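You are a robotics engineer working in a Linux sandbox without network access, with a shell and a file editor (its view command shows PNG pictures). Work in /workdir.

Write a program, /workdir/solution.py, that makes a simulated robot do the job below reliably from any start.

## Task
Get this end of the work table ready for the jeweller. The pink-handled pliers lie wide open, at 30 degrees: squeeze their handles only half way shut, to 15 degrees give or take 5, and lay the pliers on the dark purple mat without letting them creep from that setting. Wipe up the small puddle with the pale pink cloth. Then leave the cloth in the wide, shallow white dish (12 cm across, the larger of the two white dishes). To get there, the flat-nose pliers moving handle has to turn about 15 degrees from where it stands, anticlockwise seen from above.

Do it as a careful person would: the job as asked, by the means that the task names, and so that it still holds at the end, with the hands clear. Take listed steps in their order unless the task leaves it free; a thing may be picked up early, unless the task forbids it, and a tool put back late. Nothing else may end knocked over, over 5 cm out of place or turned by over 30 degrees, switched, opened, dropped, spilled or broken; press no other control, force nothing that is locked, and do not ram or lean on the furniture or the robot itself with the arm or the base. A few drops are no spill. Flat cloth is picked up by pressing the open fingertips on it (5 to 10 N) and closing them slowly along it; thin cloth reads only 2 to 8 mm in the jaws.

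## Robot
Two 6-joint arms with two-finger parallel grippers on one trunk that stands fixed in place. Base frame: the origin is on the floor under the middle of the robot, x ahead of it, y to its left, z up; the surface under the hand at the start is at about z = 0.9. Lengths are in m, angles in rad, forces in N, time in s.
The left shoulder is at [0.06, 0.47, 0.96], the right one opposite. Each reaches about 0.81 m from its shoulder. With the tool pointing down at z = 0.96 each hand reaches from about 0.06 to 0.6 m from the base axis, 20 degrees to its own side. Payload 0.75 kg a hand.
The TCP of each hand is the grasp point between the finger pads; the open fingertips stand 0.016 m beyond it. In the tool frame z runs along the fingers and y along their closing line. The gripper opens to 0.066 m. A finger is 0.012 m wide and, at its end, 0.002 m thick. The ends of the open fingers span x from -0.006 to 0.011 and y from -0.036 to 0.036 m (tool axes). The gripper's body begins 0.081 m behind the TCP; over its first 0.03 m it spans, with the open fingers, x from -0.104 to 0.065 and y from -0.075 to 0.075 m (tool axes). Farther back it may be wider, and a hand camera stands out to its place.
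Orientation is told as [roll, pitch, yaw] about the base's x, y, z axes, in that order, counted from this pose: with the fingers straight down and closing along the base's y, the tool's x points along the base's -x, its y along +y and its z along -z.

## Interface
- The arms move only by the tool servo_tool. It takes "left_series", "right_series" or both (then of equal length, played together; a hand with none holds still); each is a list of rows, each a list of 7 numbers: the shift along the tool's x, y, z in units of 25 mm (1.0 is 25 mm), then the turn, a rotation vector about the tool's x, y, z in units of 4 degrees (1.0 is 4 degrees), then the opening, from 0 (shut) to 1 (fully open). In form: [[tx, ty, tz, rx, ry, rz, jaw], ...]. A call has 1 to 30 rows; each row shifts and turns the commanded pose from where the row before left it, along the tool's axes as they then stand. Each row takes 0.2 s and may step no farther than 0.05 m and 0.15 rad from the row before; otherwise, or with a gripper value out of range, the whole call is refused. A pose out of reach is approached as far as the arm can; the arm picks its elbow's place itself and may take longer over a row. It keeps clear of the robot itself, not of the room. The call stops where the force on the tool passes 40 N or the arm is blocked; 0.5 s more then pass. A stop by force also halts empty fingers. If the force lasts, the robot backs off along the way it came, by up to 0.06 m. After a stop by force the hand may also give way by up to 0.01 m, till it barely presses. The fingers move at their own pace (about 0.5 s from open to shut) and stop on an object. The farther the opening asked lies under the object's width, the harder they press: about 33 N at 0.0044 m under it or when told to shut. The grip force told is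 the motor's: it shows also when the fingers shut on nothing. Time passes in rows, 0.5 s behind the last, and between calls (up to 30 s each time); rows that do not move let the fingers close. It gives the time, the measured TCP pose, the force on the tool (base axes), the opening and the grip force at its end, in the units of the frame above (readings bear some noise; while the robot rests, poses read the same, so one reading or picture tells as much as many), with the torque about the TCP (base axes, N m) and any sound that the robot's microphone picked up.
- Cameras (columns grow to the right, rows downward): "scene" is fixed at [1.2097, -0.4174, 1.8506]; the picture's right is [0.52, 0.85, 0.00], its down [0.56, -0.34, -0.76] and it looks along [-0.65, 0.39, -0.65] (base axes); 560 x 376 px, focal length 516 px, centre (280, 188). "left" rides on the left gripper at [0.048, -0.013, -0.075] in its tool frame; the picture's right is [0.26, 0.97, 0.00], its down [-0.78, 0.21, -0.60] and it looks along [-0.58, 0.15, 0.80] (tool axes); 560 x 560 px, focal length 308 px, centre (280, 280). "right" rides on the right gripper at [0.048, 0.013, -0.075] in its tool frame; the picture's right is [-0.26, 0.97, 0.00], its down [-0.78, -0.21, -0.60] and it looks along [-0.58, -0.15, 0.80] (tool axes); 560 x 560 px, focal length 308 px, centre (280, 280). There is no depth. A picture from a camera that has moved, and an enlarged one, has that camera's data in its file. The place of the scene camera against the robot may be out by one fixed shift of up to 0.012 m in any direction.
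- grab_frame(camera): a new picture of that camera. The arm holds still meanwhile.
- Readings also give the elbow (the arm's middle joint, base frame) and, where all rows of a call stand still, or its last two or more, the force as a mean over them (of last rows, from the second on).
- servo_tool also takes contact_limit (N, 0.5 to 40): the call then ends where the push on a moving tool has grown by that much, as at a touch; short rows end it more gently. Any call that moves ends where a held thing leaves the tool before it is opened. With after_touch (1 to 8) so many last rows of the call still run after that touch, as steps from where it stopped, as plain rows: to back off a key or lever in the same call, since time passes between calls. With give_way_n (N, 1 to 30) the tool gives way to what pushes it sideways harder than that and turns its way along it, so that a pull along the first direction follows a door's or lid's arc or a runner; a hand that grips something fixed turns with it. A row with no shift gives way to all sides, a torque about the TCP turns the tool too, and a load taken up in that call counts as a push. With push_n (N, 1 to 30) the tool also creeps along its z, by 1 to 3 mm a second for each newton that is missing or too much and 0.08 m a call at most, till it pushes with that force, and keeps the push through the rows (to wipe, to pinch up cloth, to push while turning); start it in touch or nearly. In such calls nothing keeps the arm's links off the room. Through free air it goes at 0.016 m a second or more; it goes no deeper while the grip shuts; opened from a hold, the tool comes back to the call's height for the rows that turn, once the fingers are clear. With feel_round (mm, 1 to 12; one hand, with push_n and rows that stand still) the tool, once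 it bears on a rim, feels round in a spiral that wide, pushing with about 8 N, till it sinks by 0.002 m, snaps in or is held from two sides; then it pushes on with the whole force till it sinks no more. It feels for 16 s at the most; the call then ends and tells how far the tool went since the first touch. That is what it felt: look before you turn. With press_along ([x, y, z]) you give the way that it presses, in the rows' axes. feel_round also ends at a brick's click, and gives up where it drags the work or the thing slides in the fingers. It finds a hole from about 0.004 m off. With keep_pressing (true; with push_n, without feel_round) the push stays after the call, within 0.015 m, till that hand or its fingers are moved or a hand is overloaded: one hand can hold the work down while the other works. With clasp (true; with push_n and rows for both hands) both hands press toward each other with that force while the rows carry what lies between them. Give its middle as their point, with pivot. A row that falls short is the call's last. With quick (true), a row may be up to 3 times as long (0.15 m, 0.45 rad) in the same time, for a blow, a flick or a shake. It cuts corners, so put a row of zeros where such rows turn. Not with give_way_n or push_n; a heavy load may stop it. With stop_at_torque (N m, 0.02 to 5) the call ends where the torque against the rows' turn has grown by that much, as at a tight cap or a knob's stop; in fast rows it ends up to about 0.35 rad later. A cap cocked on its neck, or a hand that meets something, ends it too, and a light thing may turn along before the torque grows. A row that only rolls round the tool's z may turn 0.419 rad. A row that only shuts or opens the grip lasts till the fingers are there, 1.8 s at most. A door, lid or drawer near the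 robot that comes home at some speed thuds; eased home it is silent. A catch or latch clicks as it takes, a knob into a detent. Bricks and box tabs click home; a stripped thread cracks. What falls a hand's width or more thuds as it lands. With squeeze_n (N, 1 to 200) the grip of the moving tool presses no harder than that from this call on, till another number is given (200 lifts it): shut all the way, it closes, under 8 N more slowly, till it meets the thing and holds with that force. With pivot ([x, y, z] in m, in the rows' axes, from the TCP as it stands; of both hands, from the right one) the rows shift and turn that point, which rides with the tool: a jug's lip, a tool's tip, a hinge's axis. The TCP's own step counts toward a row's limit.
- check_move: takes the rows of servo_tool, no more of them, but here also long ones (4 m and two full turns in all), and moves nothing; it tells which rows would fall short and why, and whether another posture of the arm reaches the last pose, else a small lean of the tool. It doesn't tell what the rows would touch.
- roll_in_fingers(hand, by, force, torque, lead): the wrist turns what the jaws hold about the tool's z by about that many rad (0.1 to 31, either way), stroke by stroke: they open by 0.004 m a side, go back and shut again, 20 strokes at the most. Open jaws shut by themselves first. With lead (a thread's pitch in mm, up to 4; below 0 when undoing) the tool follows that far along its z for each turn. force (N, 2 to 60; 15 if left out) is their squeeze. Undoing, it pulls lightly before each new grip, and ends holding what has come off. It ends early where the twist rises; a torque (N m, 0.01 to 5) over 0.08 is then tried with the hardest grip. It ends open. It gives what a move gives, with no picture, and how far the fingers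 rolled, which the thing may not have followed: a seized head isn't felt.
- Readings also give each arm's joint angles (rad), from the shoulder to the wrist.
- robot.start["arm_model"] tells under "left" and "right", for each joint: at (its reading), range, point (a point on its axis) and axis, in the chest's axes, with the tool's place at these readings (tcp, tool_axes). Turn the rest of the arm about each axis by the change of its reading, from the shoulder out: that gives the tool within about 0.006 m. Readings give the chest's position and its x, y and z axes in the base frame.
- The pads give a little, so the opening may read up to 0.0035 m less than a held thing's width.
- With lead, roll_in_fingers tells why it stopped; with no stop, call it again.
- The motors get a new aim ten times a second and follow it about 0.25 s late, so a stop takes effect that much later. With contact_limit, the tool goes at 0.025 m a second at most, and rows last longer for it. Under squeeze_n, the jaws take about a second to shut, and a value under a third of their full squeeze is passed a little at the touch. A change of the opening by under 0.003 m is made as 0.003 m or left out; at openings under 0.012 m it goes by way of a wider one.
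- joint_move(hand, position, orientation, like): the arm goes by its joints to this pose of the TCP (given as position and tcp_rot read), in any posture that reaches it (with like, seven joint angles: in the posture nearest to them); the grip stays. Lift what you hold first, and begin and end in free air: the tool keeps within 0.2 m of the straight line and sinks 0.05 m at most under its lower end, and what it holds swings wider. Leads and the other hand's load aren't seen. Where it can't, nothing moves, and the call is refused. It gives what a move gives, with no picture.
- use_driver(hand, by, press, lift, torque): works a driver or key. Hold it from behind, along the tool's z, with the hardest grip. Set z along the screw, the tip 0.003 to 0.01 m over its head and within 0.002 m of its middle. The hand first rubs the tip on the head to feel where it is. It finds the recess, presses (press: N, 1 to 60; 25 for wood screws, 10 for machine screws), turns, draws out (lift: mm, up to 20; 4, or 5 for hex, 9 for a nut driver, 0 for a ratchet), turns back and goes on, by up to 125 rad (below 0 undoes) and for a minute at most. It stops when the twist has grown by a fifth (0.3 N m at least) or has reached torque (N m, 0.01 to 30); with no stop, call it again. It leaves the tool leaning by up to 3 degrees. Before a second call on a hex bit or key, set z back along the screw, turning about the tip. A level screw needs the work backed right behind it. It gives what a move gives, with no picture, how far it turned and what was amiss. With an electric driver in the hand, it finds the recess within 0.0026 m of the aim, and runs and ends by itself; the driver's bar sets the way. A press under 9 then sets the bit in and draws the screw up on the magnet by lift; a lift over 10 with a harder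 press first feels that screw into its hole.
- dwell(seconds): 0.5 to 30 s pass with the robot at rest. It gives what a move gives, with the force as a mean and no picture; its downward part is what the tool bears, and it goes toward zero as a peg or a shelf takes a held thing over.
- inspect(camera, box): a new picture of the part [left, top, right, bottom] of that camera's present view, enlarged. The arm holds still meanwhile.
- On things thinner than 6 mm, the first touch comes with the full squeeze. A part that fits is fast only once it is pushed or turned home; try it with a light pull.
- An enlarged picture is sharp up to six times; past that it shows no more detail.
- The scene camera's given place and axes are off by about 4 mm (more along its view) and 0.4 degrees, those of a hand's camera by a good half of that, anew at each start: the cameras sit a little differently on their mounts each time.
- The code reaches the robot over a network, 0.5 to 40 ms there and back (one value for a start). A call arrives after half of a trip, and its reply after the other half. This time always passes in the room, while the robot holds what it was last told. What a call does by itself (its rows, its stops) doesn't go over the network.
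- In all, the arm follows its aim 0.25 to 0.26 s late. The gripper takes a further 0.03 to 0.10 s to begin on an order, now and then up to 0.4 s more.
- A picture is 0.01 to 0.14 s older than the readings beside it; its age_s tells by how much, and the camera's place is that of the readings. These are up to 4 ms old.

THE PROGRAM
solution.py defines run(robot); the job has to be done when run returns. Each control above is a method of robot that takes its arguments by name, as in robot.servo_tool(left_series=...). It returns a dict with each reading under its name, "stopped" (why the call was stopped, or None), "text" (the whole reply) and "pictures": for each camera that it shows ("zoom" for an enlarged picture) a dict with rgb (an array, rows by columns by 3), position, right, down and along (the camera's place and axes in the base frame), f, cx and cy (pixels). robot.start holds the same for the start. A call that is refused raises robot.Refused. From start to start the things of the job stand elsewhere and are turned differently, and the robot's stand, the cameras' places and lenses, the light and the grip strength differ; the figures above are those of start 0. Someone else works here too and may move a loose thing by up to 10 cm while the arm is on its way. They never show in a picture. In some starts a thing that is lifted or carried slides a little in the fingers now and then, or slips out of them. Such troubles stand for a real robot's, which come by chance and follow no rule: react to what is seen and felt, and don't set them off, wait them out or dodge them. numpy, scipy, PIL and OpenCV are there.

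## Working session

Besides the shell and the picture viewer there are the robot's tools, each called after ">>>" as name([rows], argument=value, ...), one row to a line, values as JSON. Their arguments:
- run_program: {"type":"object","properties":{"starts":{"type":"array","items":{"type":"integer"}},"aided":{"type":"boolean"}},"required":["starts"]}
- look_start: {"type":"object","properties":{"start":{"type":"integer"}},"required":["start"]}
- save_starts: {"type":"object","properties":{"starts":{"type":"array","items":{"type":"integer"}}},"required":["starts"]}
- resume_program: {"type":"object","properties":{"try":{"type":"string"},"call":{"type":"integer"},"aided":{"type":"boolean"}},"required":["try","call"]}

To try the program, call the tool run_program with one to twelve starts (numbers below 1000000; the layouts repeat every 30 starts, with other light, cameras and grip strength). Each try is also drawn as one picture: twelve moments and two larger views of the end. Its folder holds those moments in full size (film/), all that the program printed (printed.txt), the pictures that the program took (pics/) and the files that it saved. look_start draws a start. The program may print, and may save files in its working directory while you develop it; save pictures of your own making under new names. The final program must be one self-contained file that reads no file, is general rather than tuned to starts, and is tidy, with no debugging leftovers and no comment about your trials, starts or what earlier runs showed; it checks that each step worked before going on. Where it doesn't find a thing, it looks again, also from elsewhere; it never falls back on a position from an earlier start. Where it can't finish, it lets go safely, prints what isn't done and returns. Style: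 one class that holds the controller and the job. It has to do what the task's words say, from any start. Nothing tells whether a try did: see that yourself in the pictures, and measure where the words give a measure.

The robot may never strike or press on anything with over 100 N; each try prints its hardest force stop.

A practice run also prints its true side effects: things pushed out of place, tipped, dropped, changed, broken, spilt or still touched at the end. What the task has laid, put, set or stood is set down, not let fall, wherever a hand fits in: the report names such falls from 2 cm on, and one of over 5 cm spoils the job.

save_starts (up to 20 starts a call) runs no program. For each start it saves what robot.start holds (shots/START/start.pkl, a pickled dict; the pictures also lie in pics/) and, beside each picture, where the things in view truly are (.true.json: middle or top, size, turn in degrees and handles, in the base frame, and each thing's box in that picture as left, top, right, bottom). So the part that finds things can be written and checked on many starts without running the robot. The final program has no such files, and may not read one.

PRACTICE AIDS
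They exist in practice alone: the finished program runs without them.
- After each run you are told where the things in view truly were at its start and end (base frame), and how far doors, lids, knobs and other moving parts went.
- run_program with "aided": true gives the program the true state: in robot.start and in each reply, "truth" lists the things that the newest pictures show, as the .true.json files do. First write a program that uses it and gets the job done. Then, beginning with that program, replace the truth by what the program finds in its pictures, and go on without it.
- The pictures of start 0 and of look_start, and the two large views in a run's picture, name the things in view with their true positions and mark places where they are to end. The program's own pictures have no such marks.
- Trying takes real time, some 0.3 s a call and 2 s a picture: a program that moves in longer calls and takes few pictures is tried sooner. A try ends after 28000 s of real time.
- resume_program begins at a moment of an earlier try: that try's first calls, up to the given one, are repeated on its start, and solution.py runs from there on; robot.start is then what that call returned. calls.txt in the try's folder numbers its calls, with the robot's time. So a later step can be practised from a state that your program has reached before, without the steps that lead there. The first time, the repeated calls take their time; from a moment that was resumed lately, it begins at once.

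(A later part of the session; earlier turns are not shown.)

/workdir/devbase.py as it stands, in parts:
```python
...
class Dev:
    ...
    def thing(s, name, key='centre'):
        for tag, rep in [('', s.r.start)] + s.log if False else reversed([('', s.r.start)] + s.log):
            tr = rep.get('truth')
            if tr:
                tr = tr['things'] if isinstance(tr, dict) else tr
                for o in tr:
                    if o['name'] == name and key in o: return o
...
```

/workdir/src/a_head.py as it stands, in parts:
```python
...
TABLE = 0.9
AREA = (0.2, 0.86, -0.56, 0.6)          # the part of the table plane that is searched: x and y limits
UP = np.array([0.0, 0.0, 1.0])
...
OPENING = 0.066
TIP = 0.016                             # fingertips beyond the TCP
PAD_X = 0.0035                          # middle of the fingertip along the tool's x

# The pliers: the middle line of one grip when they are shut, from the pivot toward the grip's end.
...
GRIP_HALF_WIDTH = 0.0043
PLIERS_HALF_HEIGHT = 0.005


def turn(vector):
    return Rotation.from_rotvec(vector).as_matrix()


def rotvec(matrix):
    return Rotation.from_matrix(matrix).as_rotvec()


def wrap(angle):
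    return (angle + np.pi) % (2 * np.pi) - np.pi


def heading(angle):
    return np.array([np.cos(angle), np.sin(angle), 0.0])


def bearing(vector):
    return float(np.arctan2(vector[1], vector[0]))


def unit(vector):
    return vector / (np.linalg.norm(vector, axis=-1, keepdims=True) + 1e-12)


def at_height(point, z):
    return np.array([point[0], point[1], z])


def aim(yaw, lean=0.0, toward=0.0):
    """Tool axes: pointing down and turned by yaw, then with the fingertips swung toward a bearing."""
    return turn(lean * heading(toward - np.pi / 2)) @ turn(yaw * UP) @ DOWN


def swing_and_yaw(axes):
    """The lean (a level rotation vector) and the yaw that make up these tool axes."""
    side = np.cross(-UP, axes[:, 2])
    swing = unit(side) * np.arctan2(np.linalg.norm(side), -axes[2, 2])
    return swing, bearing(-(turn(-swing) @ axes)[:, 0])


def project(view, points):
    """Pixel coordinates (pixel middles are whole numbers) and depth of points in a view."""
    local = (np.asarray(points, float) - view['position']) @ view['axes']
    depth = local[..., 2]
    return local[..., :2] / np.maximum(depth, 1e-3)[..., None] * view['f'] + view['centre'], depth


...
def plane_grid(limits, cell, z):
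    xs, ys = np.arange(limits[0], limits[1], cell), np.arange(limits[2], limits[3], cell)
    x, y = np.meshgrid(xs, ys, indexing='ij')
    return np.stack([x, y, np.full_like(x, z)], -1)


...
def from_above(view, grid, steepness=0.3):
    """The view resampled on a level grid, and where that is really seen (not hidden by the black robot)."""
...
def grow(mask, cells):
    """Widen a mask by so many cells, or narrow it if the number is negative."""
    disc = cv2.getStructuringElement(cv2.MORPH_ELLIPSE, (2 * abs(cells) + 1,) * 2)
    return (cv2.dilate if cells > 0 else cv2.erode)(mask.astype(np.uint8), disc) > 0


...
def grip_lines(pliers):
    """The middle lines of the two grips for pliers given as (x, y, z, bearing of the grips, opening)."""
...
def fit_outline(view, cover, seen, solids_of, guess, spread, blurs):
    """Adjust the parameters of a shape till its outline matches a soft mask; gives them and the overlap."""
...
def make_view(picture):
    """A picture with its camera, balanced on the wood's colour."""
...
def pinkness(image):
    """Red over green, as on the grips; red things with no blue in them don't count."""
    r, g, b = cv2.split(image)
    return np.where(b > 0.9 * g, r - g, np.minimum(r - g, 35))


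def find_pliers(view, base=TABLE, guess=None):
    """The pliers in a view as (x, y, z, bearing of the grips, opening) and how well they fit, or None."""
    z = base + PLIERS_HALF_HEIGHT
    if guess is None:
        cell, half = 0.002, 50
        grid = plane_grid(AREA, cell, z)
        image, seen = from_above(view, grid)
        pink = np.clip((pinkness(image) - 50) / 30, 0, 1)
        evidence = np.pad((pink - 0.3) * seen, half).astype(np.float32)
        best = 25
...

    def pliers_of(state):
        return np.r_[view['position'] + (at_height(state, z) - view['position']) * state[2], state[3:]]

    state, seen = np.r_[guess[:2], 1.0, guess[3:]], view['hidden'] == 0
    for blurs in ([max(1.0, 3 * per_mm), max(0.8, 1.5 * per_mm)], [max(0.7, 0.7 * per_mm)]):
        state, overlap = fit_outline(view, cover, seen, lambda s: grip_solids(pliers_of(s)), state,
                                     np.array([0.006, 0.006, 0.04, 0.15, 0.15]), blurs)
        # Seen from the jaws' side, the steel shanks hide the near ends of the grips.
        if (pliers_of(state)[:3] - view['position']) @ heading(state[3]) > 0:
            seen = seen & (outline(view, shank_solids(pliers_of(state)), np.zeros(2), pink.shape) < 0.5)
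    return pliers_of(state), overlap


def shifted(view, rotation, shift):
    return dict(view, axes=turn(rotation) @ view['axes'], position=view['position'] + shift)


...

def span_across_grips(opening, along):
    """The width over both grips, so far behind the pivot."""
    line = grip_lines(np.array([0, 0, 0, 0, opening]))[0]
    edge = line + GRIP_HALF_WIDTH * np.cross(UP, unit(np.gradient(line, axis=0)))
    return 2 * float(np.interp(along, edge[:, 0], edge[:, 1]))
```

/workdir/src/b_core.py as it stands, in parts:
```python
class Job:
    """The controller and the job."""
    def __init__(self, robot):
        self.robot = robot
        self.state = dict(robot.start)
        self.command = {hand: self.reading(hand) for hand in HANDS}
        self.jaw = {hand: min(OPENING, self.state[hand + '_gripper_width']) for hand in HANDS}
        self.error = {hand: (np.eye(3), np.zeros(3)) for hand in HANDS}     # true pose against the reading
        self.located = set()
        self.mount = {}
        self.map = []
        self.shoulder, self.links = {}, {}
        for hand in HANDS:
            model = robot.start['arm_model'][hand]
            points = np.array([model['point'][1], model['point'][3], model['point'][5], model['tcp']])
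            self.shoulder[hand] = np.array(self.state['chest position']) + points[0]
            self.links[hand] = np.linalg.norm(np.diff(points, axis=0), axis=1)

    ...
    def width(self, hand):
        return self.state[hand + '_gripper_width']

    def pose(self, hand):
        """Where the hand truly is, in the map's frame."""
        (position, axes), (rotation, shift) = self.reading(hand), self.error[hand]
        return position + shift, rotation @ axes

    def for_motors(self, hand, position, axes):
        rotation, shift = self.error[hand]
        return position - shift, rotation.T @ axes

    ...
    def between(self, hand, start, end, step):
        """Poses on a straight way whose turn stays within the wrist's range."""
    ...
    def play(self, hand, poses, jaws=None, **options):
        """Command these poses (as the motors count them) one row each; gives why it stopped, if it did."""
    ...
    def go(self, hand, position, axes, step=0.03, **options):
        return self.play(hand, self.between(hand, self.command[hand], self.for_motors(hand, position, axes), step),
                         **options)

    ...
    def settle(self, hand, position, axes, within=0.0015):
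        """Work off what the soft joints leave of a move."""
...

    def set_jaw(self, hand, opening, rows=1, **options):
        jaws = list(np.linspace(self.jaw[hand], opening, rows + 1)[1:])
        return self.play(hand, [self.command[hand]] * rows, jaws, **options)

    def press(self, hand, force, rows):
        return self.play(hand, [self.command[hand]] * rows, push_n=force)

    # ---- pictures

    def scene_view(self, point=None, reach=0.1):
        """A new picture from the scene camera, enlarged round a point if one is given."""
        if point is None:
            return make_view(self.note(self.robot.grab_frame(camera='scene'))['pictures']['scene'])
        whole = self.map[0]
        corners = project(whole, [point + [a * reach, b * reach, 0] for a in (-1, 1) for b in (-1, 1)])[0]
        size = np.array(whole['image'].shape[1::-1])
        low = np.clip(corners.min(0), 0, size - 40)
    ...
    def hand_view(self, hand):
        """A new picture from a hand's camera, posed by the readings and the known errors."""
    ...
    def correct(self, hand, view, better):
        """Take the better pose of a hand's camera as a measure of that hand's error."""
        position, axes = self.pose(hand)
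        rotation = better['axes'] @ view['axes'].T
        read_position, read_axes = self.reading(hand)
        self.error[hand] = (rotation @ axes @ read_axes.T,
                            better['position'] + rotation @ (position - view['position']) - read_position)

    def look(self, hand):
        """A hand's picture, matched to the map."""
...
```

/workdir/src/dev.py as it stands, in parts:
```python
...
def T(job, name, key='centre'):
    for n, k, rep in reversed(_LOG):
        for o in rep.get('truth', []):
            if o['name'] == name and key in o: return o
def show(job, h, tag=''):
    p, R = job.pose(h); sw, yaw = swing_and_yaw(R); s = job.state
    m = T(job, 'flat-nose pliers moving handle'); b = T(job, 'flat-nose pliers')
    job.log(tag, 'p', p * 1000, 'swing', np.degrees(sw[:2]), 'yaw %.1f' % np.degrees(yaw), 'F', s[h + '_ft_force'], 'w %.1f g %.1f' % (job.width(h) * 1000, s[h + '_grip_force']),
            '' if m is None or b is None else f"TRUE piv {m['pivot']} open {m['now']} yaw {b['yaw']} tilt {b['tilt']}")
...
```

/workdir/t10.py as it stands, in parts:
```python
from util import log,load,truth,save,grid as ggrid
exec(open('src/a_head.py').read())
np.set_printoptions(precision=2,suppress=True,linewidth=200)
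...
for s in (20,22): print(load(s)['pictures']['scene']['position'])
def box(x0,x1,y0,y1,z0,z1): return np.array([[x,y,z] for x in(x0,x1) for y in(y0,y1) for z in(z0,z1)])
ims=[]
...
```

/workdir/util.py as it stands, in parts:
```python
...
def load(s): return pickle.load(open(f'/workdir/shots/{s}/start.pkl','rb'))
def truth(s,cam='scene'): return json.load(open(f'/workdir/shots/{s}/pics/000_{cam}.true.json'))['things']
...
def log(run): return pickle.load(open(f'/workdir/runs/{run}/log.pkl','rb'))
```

View /workdir/v/a.png

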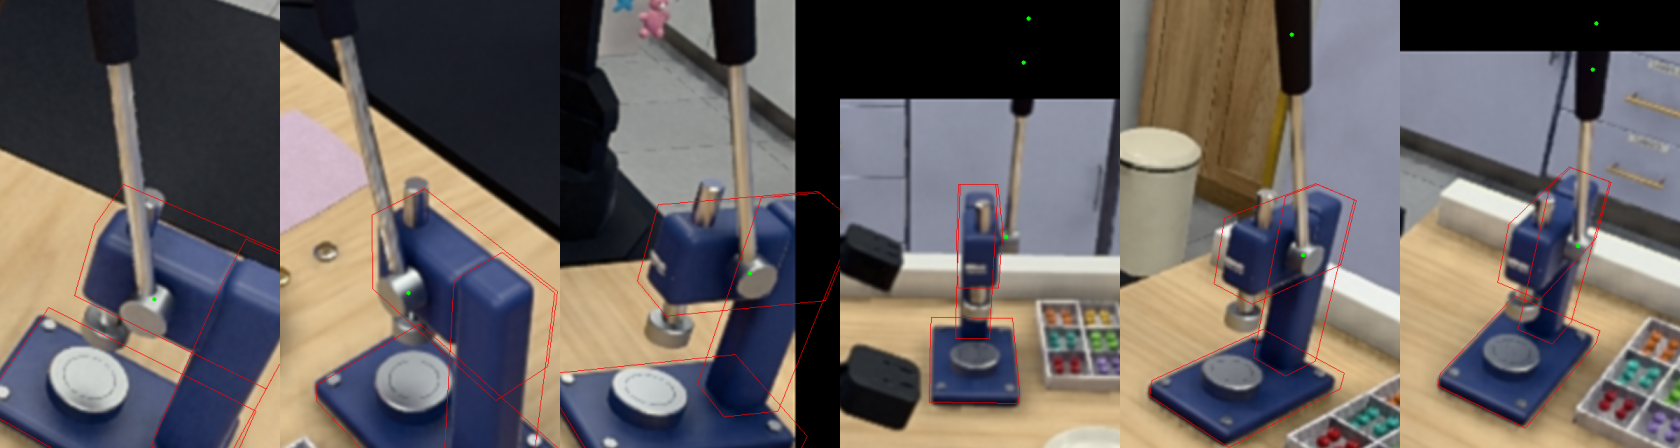

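```bash
cd /workdir; python3 - <<'E'
s=open('src/a_head.py').read()
s=s.replace('''    def pliers_of(state):
        return np.r_[view['position'] + (at_height(state, z) - view['position']) * state[2], state[3:]]
''','''    def pliers_of(state):
        return np.r_[view['position'] + (at_height(state, z) - view['position']) * state[2], state[3:]]
''')
s=s.replace('''    return pliers_of(state), overlap

''','''    pixels = project(view, np.vstack([np.linspace(line[:-1], line[1:], 5).reshape(-1, 3)
                                      for line in grip_lines(pliers_of(state))]))[0]
    shown = ndimage.map_coordinates((view['hidden'] == 0).astype(float), pixels.T[::-1], order=0).reshape(2, -1)
    if overlap < 0.62 or shown.mean(1).min() < 0.2 or not -0.12 < state[4] < 0.65 or abs(state[2] - 1) > 0.2:
        return None
    return {'pose': np.r_[state[:2], z, state[3:]], 'scale': state[2], 'overlap': overlap, 'shown': shown.mean()}

''')
s=s.replace('''    """The pliers in a view as (x, y, z, bearing of the grips, opening) and how well they fit, or None."""''','''    """The pliers in a view, or None: their pose (x, y, z, bearing of the grips, opening), how much farther off
    they are by their size than the view's pose says, how well they fit and what share of them shows."""''')
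s+='''

def box(low, high):
    return np.array([[x, y, z] for x in (low[0], high[0]) for y in (low[1], high[1]) for z in (low[2], high[2])])


def blobs(mask):
    """The connected parts of a mask, the largest first."""
    labels, count = ndimage.label(mask)
    sizes = ndimage.sum(mask, labels, range(1, count + 1))
    return [labels == index + 1 for index in np.argsort(sizes)[::-1][:8]]


def find_mat(view):
    """The mat as (x, y, z of its top, bearing of its long side), or None."""
    r, g, b = cv2.split(view['image'])
    purple = np.clip((b - g) / 30 + 0.5, 0, 1) * ((r > 1.08 * g) & (r < 1.05 * b) & (g < 0.72 * b + 30))
    grid = plane_grid(AREA, 0.002, TABLE + MAT[2])
    flat = from_above(dict(view, image=cv2.merge([purple, g, b])), grid)[0]
    parts = blobs(grow(grow(grow((flat[..., 0] > 0.9) & (flat[..., 1] < 0.78 * flat[..., 2]), -1), 5), -4))
    if not parts or not 0.3 < parts[0].sum() * 0.002 ** 2 / (MAT[0] * MAT[1]) < 1.5:
        return None
    (x, y), _, angle = cv2.minAreaRect(grid[parts[0]][:, :2].astype(np.float32))
    seen = (view['hidden'] == 0) & ~grow(pinkness(view['image']) > 60, 2)
    seen &= ~((purple < 0.5) & (r - b < 20) & grow(purple > 0.9, int(0.008 * view['f'] / (view['position'][2] - TABLE))))
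    slab = box(-MAT / 2, MAT / 2)
    per_mm = view['f'] / np.linalg.norm(view['position'] - [x, y, TABLE]) / 1000
    fits = [fit_outline(view, purple, seen, lambda s: [[s[0], s[1], TABLE + MAT[2] / 2] + slab @ turn(s[2] * UP).T],
                        np.array([x, y, np.radians(angle + quarter)]), np.array([0.012, 0.012, 0.15]),
                        [max(1.5, 5 * per_mm), max(0.8, 1.5 * per_mm)]) for quarter in (0, 90)]
    state, overlap = max(fits, key=lambda fit: fit[1])
    return np.array([state[0], state[1], TABLE + MAT[2], state[2]]) if overlap > 0.7 else None


def inside_mat(mat, points):
    """How far points lie inside the mat's edge (below zero: outside)."""
    local = (np.asarray(points)[..., :3] - mat[:3]) @ turn(mat[3] * UP)
    return (MAT[:2] / 2 - np.abs(local[..., :2])).min(-1)


def pliers_middle(pliers):
    return pliers[:3] + 0.022 * heading(pliers[3])
'''
s=s.replace("PLIERS_HALF_HEIGHT = 0.005\n","PLIERS_HALF_HEIGHT = 0.005\nHALF_SHUT = np.radians(15)\n\nMAT = np.array([0.13, 0.10, 0.004])\n")
s=s.replace("PAD_X = 0.0035                          # middle of the fingertip along the tool's x\n","""PAD = np.array([0.002, 0.0, 0.011])     # middle of the part of the pads that meets a grip lying on the table
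PAD_EDGE = np.array([0.008, 0.0, 0.012])   # its edge on the camera's side
STRETCH = 0.59                          # shoulder to wrist, at most
# Balls (x, y, z, radius) that hold the gripper, in the tool's frame.
HAND_BALLS = np.array([[0, 0.045, -0.105, 0.04], [0, -0.045, -0.105, 0.04], [0.035, 0.04, -0.095, 0.033],
                       [0.035, -0.04, -0.095, 0.033], [-0.075, 0, -0.105, 0.035], [-0.06, 0, -0.145, 0.035],
                       [0.008, 0.04, -0.05, 0.028], [0.008, -0.04, -0.05, 0.028], [0, 0, -0.155, 0.045]])
""")
open('src/a_head.py','w').write(s)

s=open('src/b_core.py').read()
s=s.replace("        self.map = []\n","        self.map = []\n        self.obstacles = np.zeros((0, 4))\n        self.pliers = self.mat = None\n")
s=s.replace("    # ---- pictures\n",'''    # ---- planning

    def arm_balls(self, hand, position, axes):
        """Balls that hold the arm at a pose (as the motors count it), its stretch, and the wrist's bend and twist."""
        upper, fore, tool = self.links[hand]
        shoulder, wrist = self.shoulder[hand], position - tool * axes[:, 2]
        stretch = np.linalg.norm(wrist - shoulder)
        along = (wrist - shoulder) / stretch
        foot = (upper ** 2 - fore ** 2 + stretch ** 2) / (2 * stretch)
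        elbow = shoulder + foot * along + np.sqrt(max(upper ** 2 - foot ** 2, 0)) * unit(UP - along * along[2])
        forearm = unit(wrist - elbow)
        hinge = np.cross(forearm, axes[:, 2])
        links = np.vstack([np.linspace(shoulder, elbow, 5), np.linspace(elbow, wrist, 8)])
        balls = np.vstack([np.c_[links, np.full(len(links), 0.045)],
                           np.c_[position + HAND_BALLS[:, :3] @ axes.T, HAND_BALLS[:, 3]]])
        return balls, stretch, np.arccos(forearm @ axes[:, 2]), np.arctan2(hinge @ axes[:, 0], hinge @ axes[:, 1])

    def clearance(self, hand, balls):
        """The gap between an arm and the tall things on the table."""
        if not len(self.obstacles):
            return 1.0
        gaps = np.linalg.norm(balls[:, None, :3] + self.error[hand][1] - self.obstacles[:, :3], axis=2)
        return float((gaps - balls[:, 3:] - self.obstacles[:, 3]).min())

    def strain(self, hand, position, axes):
        """How awkward a true pose is for an arm; infinite where it can't or mustn't go."""
        position, axes = self.for_motors(hand, position, axes)
        balls, stretch, bend, twist = self.arm_balls(hand, position, axes)
        gap = self.clearance(hand, balls)
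        yaw = wrap(swing_and_yaw(axes)[1] - self.outward(hand, balls[12, :3]))
        if (not 0.2 < stretch <= STRETCH or not 0.35 < bend < 2.1 or max(abs(twist), abs(yaw)) > 2.95 or gap < 0.02
                or (balls[13:, 2] - balls[13:, 3]).min() < TABLE + 0.012):
            return np.inf
        return 12 * max(0.0, stretch - 0.565) + 12 * max(0.0, 0.06 - gap) + max(0.0, abs(twist) - 2.8)

    def within_reach(self, hand, position, axes):
        """The position, drawn toward the shoulder as far as the arm's length asks."""
        inward = -heading(self.outward(hand, position))
        for _ in range(60):
            if self.arm_balls(hand, *self.for_motors(hand, position, axes))[1] <= STRETCH - 0.003:
                break
            position = position + 0.003 * inward
        return position

    def tucked(self, hand, outward, radius=0.24, height=0.2):
        return at_height(self.shoulder[hand] + radius * heading(outward), TABLE + height), aim(outward)

    def travel(self, hand, position, axes, step=0.035):
        """Go to a pose in free air, by way of tucked-in poses where the straight way passes a tall thing."""
        goal = self.for_motors(hand, position, axes)
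        start = self.command[hand]
        near, far = (self.tucked(hand, self.outward(hand, p - self.links[hand][2] * a[:, 2])) for p, a in (start, goal))
        allowed = min(0.02, self.clearance(hand, self.arm_balls(hand, *start)[0]) - 0.003)
        for stops in ([], [near], [far], [near, far]):
            way = [start] + stops + [goal]
            poses = [pose for a, b in zip(way, way[1:]) for pose in self.between(hand, a, b, step)]
            if all(self.clearance(hand, self.arm_balls(hand, *pose)[0]) >= allowed for pose in poses):
                return self.play(hand, poses)
        raise RuntimeError(f'there is no clear way for the {hand} hand')

    def rise(self, hand, height):
        """Draw the hand up till its TCP is about so high over the table."""
        position, axes = self.pose(hand)
        if position[2] < TABLE + height - 0.01:
            goal = at_height(position, TABLE + height + 0.01)
            self.go(hand, self.within_reach(hand, goal, axes), axes, step=0.015)

    def touch_down(self, hand, surface, force=3.0):
        """Let the hand sink till it bears on a surface at this height; tells whether it got there."""
        for _ in range(5):
            position, axes = self.pose(hand)
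            gap = position[2] - TIP - surface
            self.play(hand, [self.command[hand]] * int(np.clip(3 + gap / 0.0013, 4, 30)), push_n=force,
                      press_along=(self.command[hand][1].T @ -UP).tolist())
            sunk = position[2] - self.pose(hand)[0][2]
            self.log('touch: gap', round(gap * 1000, 1), 'sunk', round(sunk * 1000, 1), self.state[hand + '_ft_force'])
            if sunk < 0.0008 and gap < 0.02:
                return gap < 0.005
        return self.pose(hand)[0][2] - TIP - surface < 0.005

    # ---- pictures
''')
open('src/b_core.py','w').write(s)
E
cat > src/c_pliers.py <<'E'

    # ---- the pliers

    def surface_under(self, pliers):
        on_mat = self.mat is not None and inside_mat(self.mat, pliers_middle(pliers)) > 0
        return self.mat[2] if on_mat else TABLE

    def see_pliers(self, hand, matched=True):
        """Find the pliers in a hand's picture; their size in it also tells the hand's height."""
        view = self.look(hand) if matched else self.hand_view(hand)
        surface = self.surface_under(self.pliers)
        found = find_pliers(view, surface, np.r_[self.pliers[:2], surface + PLIERS_HALF_HEIGHT, self.pliers[3:]])
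        if found is None or found['overlap'] < 0.85:
            anew = find_pliers(view, surface)
            if anew is not None and (found is None or anew['overlap'] > found['overlap']):
                found = anew
        self.log('   pliers', found and (found['pose'] * [1000, 1000, 1000, 57.3, 57.3], round(found['scale'], 3), round(found['overlap'], 2), round(found['shown'], 2)))
        if found is None:
            return False
        self.pliers = found['pose']
        if found['shown'] > 0.5:
            pivot = self.pliers[:3]
            self.correct(hand, view, dict(view, position=pivot + (view['position'] - pivot) * found['scale']))
        return True

    def view_pliers(self, hand, axes=None):
        """Bring a hand's camera over the pliers and look, following them if they have been moved."""
        for _ in range(3):
            middle = self.pliers[:3] + 0.04 * heading(self.pliers[3])
            position, axes = self.viewpoint(hand, middle, 0.085, axes)
            if self.travel(hand, position, axes) or not self.see_pliers(hand):
                return False
            if np.linalg.norm(self.pliers[:3] + 0.04 * heading(self.pliers[3]) - middle) < 0.025:
                return True
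        return True

    def viewpoint(self, hand, point, distance, axes=None):
        """A pose, turned like these axes if they are given, whose camera sees a point over the fingertips."""
        outward = self.outward(hand, point)
        yaw = outward if axes is None else swing_and_yaw(axes)[1]
        options = []
        for lean in np.radians(np.arange(0, 61, 5)):
            for side in np.radians([0, 30, -30, 60, -60]):
                for extra in (0, 0.25, -0.25):
                    tilted = aim(yaw + extra, lean, outward + side)
                    position = point - tilted @ [0.02, 0, distance]
                    cost = self.strain(hand, position, tilted) + lean + 0.1 * abs(side) + abs(extra)
                    options.append((cost + (np.inf if position[2] < TABLE + 0.055 else 0), position, tilted))
        cost, position, axes = min(options, key=lambda option: option[0])
        if cost == np.inf:
            raise RuntimeError(f'the {hand} hand cannot get a view of {np.round(point[:2], 2)}')
        return position, axes

    def plan_setting(self, hand, pliers):
        """The pose that has the fingertips outside the grips (inside, if these are too far shut), or None."""
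        closing = pliers[4] > HALF_SHUT
        spot = pliers[:3] + (0.026 if closing else 0.046) * heading(pliers[3])
        options = []
        for skew in np.radians([0, 4, -4, 8, -8, 12, -12]):
            for pitch in np.radians(np.arange(-18, 19, 3)):
                axes = aim(pliers[3] + np.pi + skew, pitch, pliers[3] + skew)
                position = spot - axes @ PAD_EDGE
                cost = self.strain(hand, position + 0.012 * UP, axes) + abs(pitch) + 2 * abs(skew)
                options.append((cost, position, axes))
        best = min(options, key=lambda option: option[0])
        return None if best[0] == np.inf else best[1:]

    def plan_grip(self, hand, pliers, places):
        """A grip on one handle from which the pliers can be set down at one of the places (middle, bearing, cost).
        Gives the pose for the grip and the place."""
        options = []
        for line in grip_lines(pliers):
            spot, along = (line[1] + line[2]) / 2, bearing(line[2] - line[1])
            for flip in (np.pi, 0.0):
                for pitch in np.radians(np.arange(-36, 37, 4)):
                    for roll in np.radians([0, 4, -4, 8, -8]):
                        axes = turn(roll * heading(along)) @ aim(along + flip, pitch, along)
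                        position = spot - axes @ PAD
                        cost = self.strain(hand, position + 0.012 * UP, axes) + abs(pitch) + 3 * abs(roll)
                        options.append((cost + 0.3 * (flip == 0), position, axes))
        plans = []
        for cost, position, axes in sorted(options, key=lambda option: option[0])[:40]:
            for place in places:
                moved, moved_axes = self.carried(pliers, place, position, axes)
                plans.append((cost + place[2] + self.strain(hand, moved + 0.02 * UP, moved_axes)
                              + 0.05 * abs(wrap(place[1] - pliers[3])), position, axes, place))
        best = min(plans, key=lambda plan: plan[0])
        return None if best[0] == np.inf else best[1:]

    @staticmethod
    def carried(pliers, place, position, axes):
        """Where a hand that holds the pliers at this pose stands once they lie at the place."""
        rotation = turn((place[1] - pliers[3]) * UP)
        return (place[0] + PLIERS_HALF_HEIGHT * UP + rotation @ (position - pliers_middle(pliers)), rotation @ axes)

    def close_in(self, hand, plan, opening):
        """Bring the fingertips down at the pliers, planning anew at each look; gives the last plan or None."""
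        step = plan()
        if step is None:
            return None
        self.set_jaw(hand, OPENING)
        if not self.view_pliers(hand, step[1]):
            return None
        for height in (0.035, 0.035, 0.035, 0.016, 0.016, 0.016):
            step = plan()
            if step is None:
                return None
            goal, axes = step[0] + height * UP, step[1]
            position, now = self.pose(hand)
            aside = np.linalg.norm((position - goal)[:2]), np.linalg.norm(rotvec(axes @ now.T))
            if height > 0.02 and aside[0] < 0.012 and aside[1] < 0.1 and position[2] < goal[2] + 0.02:
                continue
            if height < 0.02 and aside[0] < 0.003 and aside[1] < 0.05 and position[2] < goal[2] + 0.008:
                break
            if aside[0] > 0.03 or aside[1] > 0.3:
                self.rise(hand, 0.06)
                self.travel(hand, self.within_reach(hand, at_height(goal, TABLE + 0.07), axes), axes)
            goal = self.within_reach(hand, goal, axes)
            self.go(hand, goal, axes, step=0.015)
            self.settle(hand, goal, axes, 0.0015 if height < 0.02 else 0.004)
            show(self, hand, 'close_in')
            if not self.see_pliers(hand, matched=height > 0.02):
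                return None
        step = plan()
        if step is None or np.linalg.norm((self.pose(hand)[0] - step[0])[:2]) > 0.012:
            return None
        self.settle(hand, at_height(step[0], self.pose(hand)[0][2]), step[1])
        self.set_jaw(hand, opening)
        landed = self.touch_down(hand, self.surface_under(self.pliers))
        show(self, hand, f'landed {landed}')
        return step if landed else None

    def set_opening(self, hand):
        """Work the handles to half shut: squeeze them, or spread them if they have gone too far."""
        way = 1 if self.pliers[4] > HALF_SHUT else -1
        if self.close_in(hand, lambda: self.plan_setting(hand, self.pliers), OPENING if way > 0 else 0.012) is None:
            return
        first, slack = None, 0.0
        for _ in range(7):
            if not self.see_pliers(hand, matched=False):
                break
            opening = self.pliers[4]
            first = opening if first is None else first
            left = way * (opening - HALF_SHUT)
            if left < np.radians(1.8):
                break
            position, axes = self.pose(hand)
            along = (position + axes @ PAD_EDGE - self.pliers[:3]) @ heading(self.pliers[3])
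            touching = way * (first - opening) > np.radians(1.5)
            if touching:
                slack = self.width(hand) - span_across_grips(opening, along, way)
            goal = HALF_SHUT if touching else HALF_SHUT + way * min(left, np.radians(7))
            target = span_across_grips(goal, along, way) + slack
            if not touching:
                target = way * min(way * target, way * self.width(hand) - 0.0032)
            elif way * (self.width(hand) - target) < 0.0032:
                self.set_jaw(hand, self.width(hand) + way * 0.0045)
            self.log('   along', round(along * 1000, 1), 'slack', round(slack * 1000, 1), 'target', round(target * 1000, 1))
            self.set_jaw(hand, float(np.clip(target, 0.012, OPENING)))
            show(self, hand, 'squeezed')
        self.set_jaw(hand, OPENING if way > 0 else 0.012)

    def carry_pliers(self, hand, places):
        """Take the pliers by one handle, which leaves their joint unloaded, and set them down at one of the places."""
        step = self.close_in(hand, lambda: self.plan_grip(hand, self.pliers, places()), 0.032)
        if step is None:
            return
        place = step[2]
        self.set_jaw(hand, 0.016)
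        self.set_jaw(hand, 0.0, squeeze_n=200)
        show(self, hand, 'gripped')
        if 0.004 < self.width(hand) < 0.013:
            position, axes = self.pose(hand)
            goal, goal_axes = self.carried(self.pliers, place, at_height(step[0], position[2]), axes)
            dropped = self.go(hand, self.within_reach(hand, position + 0.04 * UP, axes), axes, step=0.008)
            show(self, hand, 'lifted')
            self.hand_view(hand); self.scene_view(self.pliers[:3], 0.1)
            dropped = dropped or self.go(hand, goal + 0.035 * UP, goal_axes, step=0.015)
            show(self, hand, 'over')
            if not dropped and self.width(hand) > 0.004:
                self.go(hand, goal + 0.016 * UP, goal_axes, step=0.008)
                self.settle(hand, goal + 0.016 * UP, goal_axes, 0.002)
                show(self, hand, 'low')
                self.touch_down(hand, place[0][2])
                show(self, hand, 'set')
                self.pliers = np.r_[place[0] - 0.022 * heading(place[1]) + PLIERS_HALF_HEIGHT * UP,
                                    place[1], self.pliers[4]]
        self.set_jaw(hand, 0.028)
        show(self, hand, 'open')

    def places_on_mat(self):
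        return [(self.mat[:3], self.mat[3] + half + off, 2 * abs(off))
                for half in (0, np.pi) for off in (0, 0.15, -0.15, 0.3, -0.3)]
E
python3 - <<'E'
s=open('/workdir/src/a_head.py').read()
i=s.index('def span_across_grips'); j=s.index('def box(')
s=s[:i]+'''def span_across_grips(opening, along, side):
    """The jaws' opening that meets both grips so far behind the pivot, from outside (side 1) or inside (-1)."""
    line = grip_lines(np.array([0, 0, 0, 0, opening]))[0]
    edge = line + side * GRIP_HALF_WIDTH * np.cross(UP, unit(np.gradient(line, axis=0)))
    return 2 * float(np.interp(along, edge[:, 0], edge[:, 1])) - (0.012 if side < 0 else 0.0)


'''+s[j:]
open('/workdir/src/a_head.py','w').write(s)
E
cat > exp.py <<'E'
def main(robot):
    j = Job(robot); h = 'right'
    j.map = [make_view(robot.start['pictures']['scene'])]
    p = find_pliers(j.map[0])['pose']
    j.travel('left', *j.tucked('left', -1.0))
    j.map.append(j.scene_view(at_height(p, TABLE) + [-0.03, 0.04, 0], 0.24))
    j.map.append(j.scene_view(at_height(p, TABLE) + 0.03 * heading(p[3]), 0.12))
    f = find_pliers(j.map[-1]); j.pliers = f['pose']; j.log(f)
    c = j.pliers[:3]; shift = (j.map[0]['position'] - c) * (f['scale'] - 1)
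    j.map = [shifted(v, np.zeros(3), shift) for v in j.map]
    j.mat = find_mat(j.map[0]); j.log('mat', j.mat * [1000, 1000, 1000, 57.3])
    j.set_opening(h)
    j.rise(h, 0.06)
    j.carry_pliers(h, j.places_on_mat)
    j.rise(h, 0.06)
    j.set_jaw(h, OPENING)
    j.view_pliers(h, j.pose(h)[1]); show(j, h, 'end')
E
cat > mk.sh <<'E'
cd /workdir; cat src/a_head.py src/b_core.py src/c_pliers.py $( [ -f src/d_cloth.py ] && echo src/d_cloth.py ) $( [ -f src/e_job.py ] && echo src/e_job.py ) src/dev.py exp.py > solution.py; python3 -m py_compile solution.py
E
sh mk.sh
cat > t11.py <<'E'
from util import log,load,truth,save,grid as ggrid
exec(open('src/a_head.py').read())
np.set_printoptions(precision=0,suppress=True,linewidth=200)
for s in range(50):
    v=make_view(load(s)['pictures']['scene']); T={o['name']:o for o in truth(s)}
    m=find_mat(v); t=T['bead mat']
    print(s,None if m is None else (np.round((m[:2]-(t.get('centre') or t['top'])[:2])*1000).tolist(),round((np.degrees(m[3])-t['yaw']+90)%180-90)),end='; ')
E
python3 t11.py
```

```text
0 ([-13.0, 5.0], 1); 1 ([-6.0, 9.0], 0); 2 ([2.0, -4.0], 0); 3 ([-19.0, -4.0], 1); 4 ([-20.0, -9.0], -1); 5 ([3.0, 10.0], 0); 6 ([1.0, -1.0], 0); 7 None; 8 ([-3.0, -2.0], 0); 9 ([2.0, -18.0], 0); 10 ([-17.0, 3.0], 0); 11 ([-12.0, 3.0], 0); 12 ([-2.0, -15.0], 0); 13 ([4.0, -2.0], 0); 14 ([2.0, 0.0], 1); 15 ([-6.0, -4.0], -2); 16 ([-9.0, -5.0], -1); 17 ([1.0, -13.0], 0); 18 ([-8.0, -13.0], 1); 19 ([-2.0, -2.0], -2); 20 ([4.0, 3.0], 0); 21 ([-2.0, 3.0], 1); 22 ([2.0, -2.0], 0); 23 ([10.0, -8.0], 0); 24 ([-0.0, -3.0], 1); 25 ([-1.0, 1.0], 0); 26 ([-2.0, -3.0], 0); 27 ([5.0, 0.0], -1); 28 ([4.0, -2.0], -1); 29 ([-19.0, 1.0], 0); 30 ([-6.0, -16.0], 1); 31 ([-11.0, -14.0], 0); 32 ([-7.0, -6.0], 0); 33 None; 34 ([-7.0, 14.0], 2); 35 ([-5.0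, -11.0], 1); 36 ([-10.0, -6.0], 0); 37 ([-14.0, 2.0], 0); 38 ([-13.0, -8.0], -1); 39 ([5.0, 10.0], -1); 40 ([-6.0, 4.0], 2); 41 ([-7.0, -8.0], 0); 42 None; 43 ([-0.0, 0.0], 0); 44 ([4.0, 0.0], 0); 45 ([-12.0, -4.0], 0); 46 ([-6.0, -16.0], -1); 47 ([2.0, -1.0], 1); 48 ([-6.0, -15.0], 0); 49 ([13.0, 4.0], 0); 
```

>>> run_program(starts=[5,15], aided=true)

```text
start 5: the program ran to its end; ended at 75 s after 49 calls; force stops 0; side effects: none; picture: runs/008_start5/film.png
truly, at the start (base frame, m): flat-nose pliers moving handle middle [0.532, -0.159, 0.905], turned to 30.0 degrees (shut 0.0, open 30.0); flat-nose pliers middle [0.491, -0.164, 0.905], turned -90.0 degrees; bead mat top [0.345, -0.273, 0.904], turned 176.0 degrees; polishing cloth middle [0.388, 0.007, 0.901], its own corners [[0.461, 0.085, 0.902], [0.314, 0.079, 0.902], [0.316, -0.068, 0.901], [0.463, -0.061, 0.901]], 100% lying open; drip dish top [0.612, 0.122, 0.904], turned -82.0 degrees; plain ring middle [0.42, 0.13, 0.903], turned -180.0 degrees; plain ring middle [0.47, 0.13, 0.903], turned -180.0 degrees; bead mat middle [0.345, -0.273, 0.902], turned 176.0 degrees; ring reducing press ram middle [0.47, 0.31, 1.037], slid to -0.0 (shut 0.0, open 0.046); ring reducing press lever middle [0.5, 0.284, 1.203], turned to -0.0 degrees (shut 0.0, open 65.0); drip dish middle [0.612, 0.122, 0.911], turned -82.0 degrees; glass bead middle [0.571, 0.323, 0.909], turned 161.0 degrees; glass bead middle [0.57, 0.339, 0.909], turned -178.0 degrees; glass bead middle [0.589, 0.322, 0.909], turned 176.0 degrees
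truly, at the end (base frame, m): flat-nose pliers moving handle middle [0.342, -0.252, 0.909], turned to 16.3 degrees (shut 0.0, open 30.0); flat-nose pliers middle [0.355, -0.285, 0.909], turned 3.0 degrees; bead mat top [0.346, -0.276, 0.904], turned 177.0 degrees; polishing cloth middle [0.388, 0.007, 0.901], its own corners [[0.461, 0.085, 0.902], [0.314, 0.079, 0.902], [0.316, -0.068, 0.901], [0.463, -0.061, 0.901]], 100% lying open; drip dish top [0.612, 0.122, 0.904], turned -82.0 degrees; bead mat middle [0.346, -0.276, 0.902], turned 177.0 degrees; ring reducing press ram middle [0.47, 0.31, 1.037], slid to -0.0 (shut 0.0, open 0.046); ring reducing press lever middle [0.5, 0.284, 1.203], turned to -0.0 degrees (shut 0.0, open 65.0); plain ring middle [0.42, 0.13, 0.903], turned -180.0 degrees; plain ring middle [0.47, 0.13, 0.903], turned -180.0 degrees; glass bead middle [0.571, 0.323, 0.909], turned 161.0 degrees; glass bead middle [0.57, 0.339, 0.909], turned -178.0 degrees; glass bead middle [0.571, 0.364, 0.909], turned 157.0 degrees; glass bead middle [0.57, 0.381, 0.909], turned -161.0 degrees; glass bead middle [0.57, 0.396, 0.909], turned -177.0 degrees; glass bead middle [0.589, 0.322, 0.909], turned 176.0 degrees
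truly, parts that move: flat-nose pliers moving handle turns from 0 (shut) to 30 (open) degrees: 30 at the start, 12.3 to 30 on the way, 16.3 at the end; ring reducing press ram slides from 0 (shut) to 46 (open) mm: -0 at the start, -0 to -0 on the way, -0 at the end; ring reducing press lever turns from 0 (shut) to 65 (open) degrees: -0 at the start, -0 to -0 on the way, -0 at the end

start 15: the program ran to its end; ended at 79 s after 52 calls; force stops 0; side effects: none; picture: runs/008_start15/film.png
truly, at the start (base frame, m): flat-nose pliers moving handle middle [0.532, -0.059, 0.905], turned to 30.0 degrees (shut 0.0, open 30.0); flat-nose pliers middle [0.49, -0.064, 0.905], turned -90.0 degrees; bead mat top [0.336, -0.122, 0.904], turned -152.0 degrees; polishing cloth middle [0.388, 0.106, 0.901], its own corners [[0.461, 0.185, 0.902], [0.314, 0.179, 0.902], [0.316, 0.032, 0.901], [0.463, 0.039, 0.901]], 100% lying open; drip dish top [0.625, 0.264, 0.904], turned 75.0 degrees; plain ring middle [0.42, 0.23, 0.903], turned 180.0 degrees; bead mat middle [0.336, -0.122, 0.902], turned -152.0 degrees; plain ring middle [0.47, 0.23, 0.903], turned 180.0 degrees; ring reducing press ram middle [0.47, 0.41, 1.037], slid to -0.0 (shut 0.0, open 0.046); ring reducing press lever middle [0.5, 0.384, 1.203], turned to -0.0 degrees (shut 0.0, open 65.0); drip dish middle [0.625, 0.264, 0.911], turned 75.0 degrees
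truly, at the end (base frame, m): flat-nose pliers moving handle middle [0.322, -0.118, 0.909], turned to 18.9 degrees (shut 0.0, open 30.0); flat-nose pliers middle [0.352, -0.139, 0.909], turned 38.0 degrees; bead mat top [0.335, -0.127, 0.904], turned -151.0 degrees; polishing cloth middle [0.388, 0.106, 0.901], its own corners [[0.461, 0.185, 0.902], [0.314, 0.179, 0.902], [0.316, 0.032, 0.901], [0.463, 0.039, 0.901]], 100% lying open; drip dish top [0.625, 0.264, 0.904], turned 75.0 degrees; bead mat middle [0.335, -0.127, 0.902], turned -151.0 degrees; plain ring middle [0.42, 0.23, 0.903], turned 180.0 degrees; ring reducing press ram middle [0.47, 0.41, 1.037], slid to -0.0 (shut 0.0, open 0.046); plain ring middle [0.47, 0.23, 0.903], turned 180.0 degrees; ring reducing press lever middle [0.5, 0.384, 1.203], turned to -0.0 degrees (shut 0.0, open 65.0); composing table clasps drawer middle [0.6, 0.051, 0.736], slid to 0.0 (shut 0.0, open 0.668)
truly, parts that move: flat-nose pliers moving handle turns from 0 (shut) to 30 (open) degrees: 30 at the start, 16.6 to 30 on the way, 18.9 at the end; ring reducing press ram slides from 0 (shut) to 46 (open) mm: -0 at the start, -0 to -0 on the way, -0 at the end; ring reducing press lever turns from 0 (shut) to 65 (open) degrees: -0 at the start, -0 to -0 on the way, -0 at the end; composing table clasps drawer slides from 0 (shut) to 668 (open) mm: 0 at the start, 0 to 0 on the way, 0 at the end; composing table chains drawer slides from 0 (shut) to 668 (open) mm: 0 at the start, 0 to 0 on the way, 0 at the end
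```

```bash
cd /workdir; cat runs/008_start5/dev.txt | sed 's/  */ /g'
```

```text
[4s #4] {'pose': array([ 0.5, -0.2, 0.9, 1.3, 0.5]), 'scale': np.float64(1.001439063607556), 'overlap': 0.9156192541122437, 'shown': np.float64(1.0)}
[4s #4] mat [ 348.1 -262.9 904. 176.2]
[12s #7] look right 0.82 [ 1.7 -1.3 -0.3] [-1.6 12.6 3.1]
[12s #7] pliers (array([ 502.9, -176.7, 905. , 75.1, 29.6]), np.float64(0.991), 0.95, np.float64(1.0))
[16s #8] close_in p [ 506.8 -156.3 956.9] swing [ 3.2 -1.4] yaw -104.8 F [1.7, 1.7, 4.1] w 65.9 g 0.0 TRUE piv [0.5, -0.188, 0.905] open 30.0 yaw -90.0 tilt 0
[16s #9] look right 0.82 [-0.4 -0.2 -0.3] [ 0.9 1.5 -0.6]
[16s #9] pliers (array([ 502.8, -175.8, 905. , 74.7, 29.5]), np.float64(1.007), 0.95, np.float64(0.98))
[19s #10] close_in p [ 508.5 -158.9 936. ] swing [ 0.3 -0. ] yaw -105.1 F [-9.2, -7.4, -0.7] w 65.9 g 0.0 TRUE piv [0.5, -0.188, 0.905] open 30.0 yaw -90.0 tilt 0
[19s #11] pliers (array([ 502.3, -175.5, 905. , 74.6, 29.6]), np.float64(0.999), 0.96, np.float64(0.95))
[25s #14] touch: gap 19.7 sunk 19.1 [6.5, 4.2, 12.4]
[26s #15] touch: gap 0.6 sunk -0.2 [-9.1, -6.7, 3.8]
[26s #15] landed True p [ 507.9 -156.9 916.8] swing [ 0.3 -0.5] yaw -105.9 F [-9.1, -6.7, 3.8] w 65.9 g 0.1 TRUE piv [0.5, -0.188, 0.905] open 30.0 yaw -90.0 tilt 0
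[26s #16] pliers (array([ 501.9, -175.4, 905. , 74.7, 29.6]), np.float64(0.991), 0.96, np.float64(0.95))
[26s #16] along 27.0 slack 0.0 target 48.9
[28s #17] squeezed p [ 508.1 -157.9 915.9] swing [ 0.2 -0.6] yaw -105.8 F [-11.9, -9.6, 0.4] w 49.1 g 0.7 TRUE piv [0.502, -0.188, 0.905] open 24.3 yaw -93.0 tilt 0
[28s #18] pliers (array([ 503.4, -175.7, 905. , 74.2, 23.9]), np.float64(1.003), 0.95, np.float64(0.95))
[28s #18] along 26.7 slack -0.8 target 42.8
[30s #19] squeezed p [ 509. -158.1 916. ] swing [ 0.2 -0.7] yaw -105.9 F [10.7, 6.1, 10.4] w 43.3 g 0.6 TRUE piv [0.502, -0.189, 0.905] open 12.7 yaw -97.0 tilt 0
[30s #20] pliers (array([ 504.3, -177. , 905. , 76.3, 12.2]), np.float64(0.999), 0.94, np.float64(0.92))
[37s #25] look right 0.27 [ 7.3 -4.4 2.7] [-21.9 -15.5 32.1]
[37s #25] pliers (array([ 505.4, -177.7, 905. , 76.4, 11.7]), np.float64(1.0), 0.94, np.float64(0.95))
[41s #26] close_in p [ 493.8 -143.1 945.1] swing [-0.3 0.7] yaw -75.9 F [-20.5, -14.9, -5.6] w 65.9 g 0.1 TRUE piv [0.503, -0.189, 0.905] open 12.3 yaw -97.0 tilt 0
[41s #27] look right 0.55 [ 2.6 -2.3 4.4] [-18.1 0.4 11.4]
[41s #27] pliers (array([ 500. , -176.9, 905. , 79.8, 15.4]), np.float64(0.969), 0.85, np.float64(0.88))
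[45s #28] close_in p [ 484.8 -141.5 933.6] swing [0. 0.1] yaw -71.2 F [-20.7, -16.0, 0.9] w 65.5 g 0.0 TRUE piv [0.503, -0.189, 0.905] open 12.6 yaw -97.0 tilt 0
[45s #29] pliers (array([ 500.3, -180.3, 905. , 80.3, 13.7]), np.float64(0.915), 0.88, np.float64(0.85))
[48s #31] close_in p [ 485.7 -144.4 928.4] swing [-0.4 0.5] yaw -71.1 F [-21.0, -15.7, -5.0] w 65.9 g 0.1 TRUE piv [0.503, -0.189, 0.905] open 12.8 yaw -97.0 tilt 0
[48s #32] pliers (array([ 500.8, -179.8, 905. , 80.3, 14. ]), np.float64(1.004), 0.89, np.float64(0.78))
[54s #34] touch: gap 13.0 sunk 14.8 [-10.8, -8.5, 0.8]
[55s #35] touch: gap -1.8 sunk 0.2 [7.2, 4.1, 12.7]
[55s #35] landed True p [ 487. -143.1 914. ] swing [ 0.2 -0.4] yaw -71.4 F [7.2, 4.1, 12.7] w 31.4 g 0.1 TRUE piv [0.503, -0.189, 0.905] open 12.8 yaw -97.0 tilt 0
[57s #37] gripped p [ 488. -142.8 913.8] swing [ 0.5 -0.6] yaw -71.5 F [-9.4, -6.9, 3.0] w 12.9 g 32.9 TRUE piv [0.504, -0.188, 0.905] open 15.0 yaw -94.0 tilt 0
[58s #38] lifted p [ 484.1 -144.7 938.7] swing [-0.5 0.6] yaw -71.5 F [-16.0, -12.0, -6.2] w 12.7 g 33.4 TRUE piv [0.502, -0.19, 0.93] open 17.0 yaw -93.0 tilt 4
[64s #41] over p [ 334.8 -281.2 941.2] swing [-0.3 1.7] yaw 24.3 F [11.9, 9.0, 1.0] w 12.7 g 33.0 TRUE piv [0.377, -0.272, 0.929] open 17.3 yaw 2.0 tilt 6
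[65s #42] low p [ 335.2 -280.8 931. ] swing [0.6 0.6] yaw 24.4 F [2.9, 1.8, 5.0] w 12.7 g 33.6 TRUE piv [0.378, -0.272, 0.919] open 17.3 yaw 2.0 tilt 5
[67s #43] touch: gap 11.0 sunk 11.7 [-0.6, 0.2, 6.3]
[69s #44] touch: gap -0.7 sunk 1.8 [1.7, 0.6, 7.6]
[70s #45] touch: gap -2.5 sunk 0.4 [1.6, 1.1, 8.6]
[70s #45] set p [ 335.2 -280.9 917.1] swing [0.9 0.2] yaw 24.4 F [1.6, 1.1, 8.6] w 12.7 g 32.7 TRUE piv [0.378, -0.272, 0.909] open 16.5 yaw 3.0 tilt 1
[71s #46] open p [ 334.8 -279.7 916.9] swing [1. 0.3] yaw 24.4 F [-2.0, -0.4, 7.5] w 27.4 g 0.1 TRUE piv [0.379, -0.274, 0.909] open 16.3 yaw 3.0 tilt 0
[75s #50] look right 0.74 [-2.1 1.7 -5.7] [ 5.8 15.7 1.4]
[75s #50] pliers (array([ 378.2, -261.8, 909. , 173.2, 15.6]), np.float64(1.008), 0.96, np.float64(1.0))
[75s #50] end p [ 350.3 -247.7 989.3] swing [-2.1 2.7] yaw 18.7 F [-9.7, -8.0, -4.1] w 65.7 g 0.1 TRUE piv [0.379, -0.274, 0.909] open 16.3 yaw 3.0 tilt 0
```

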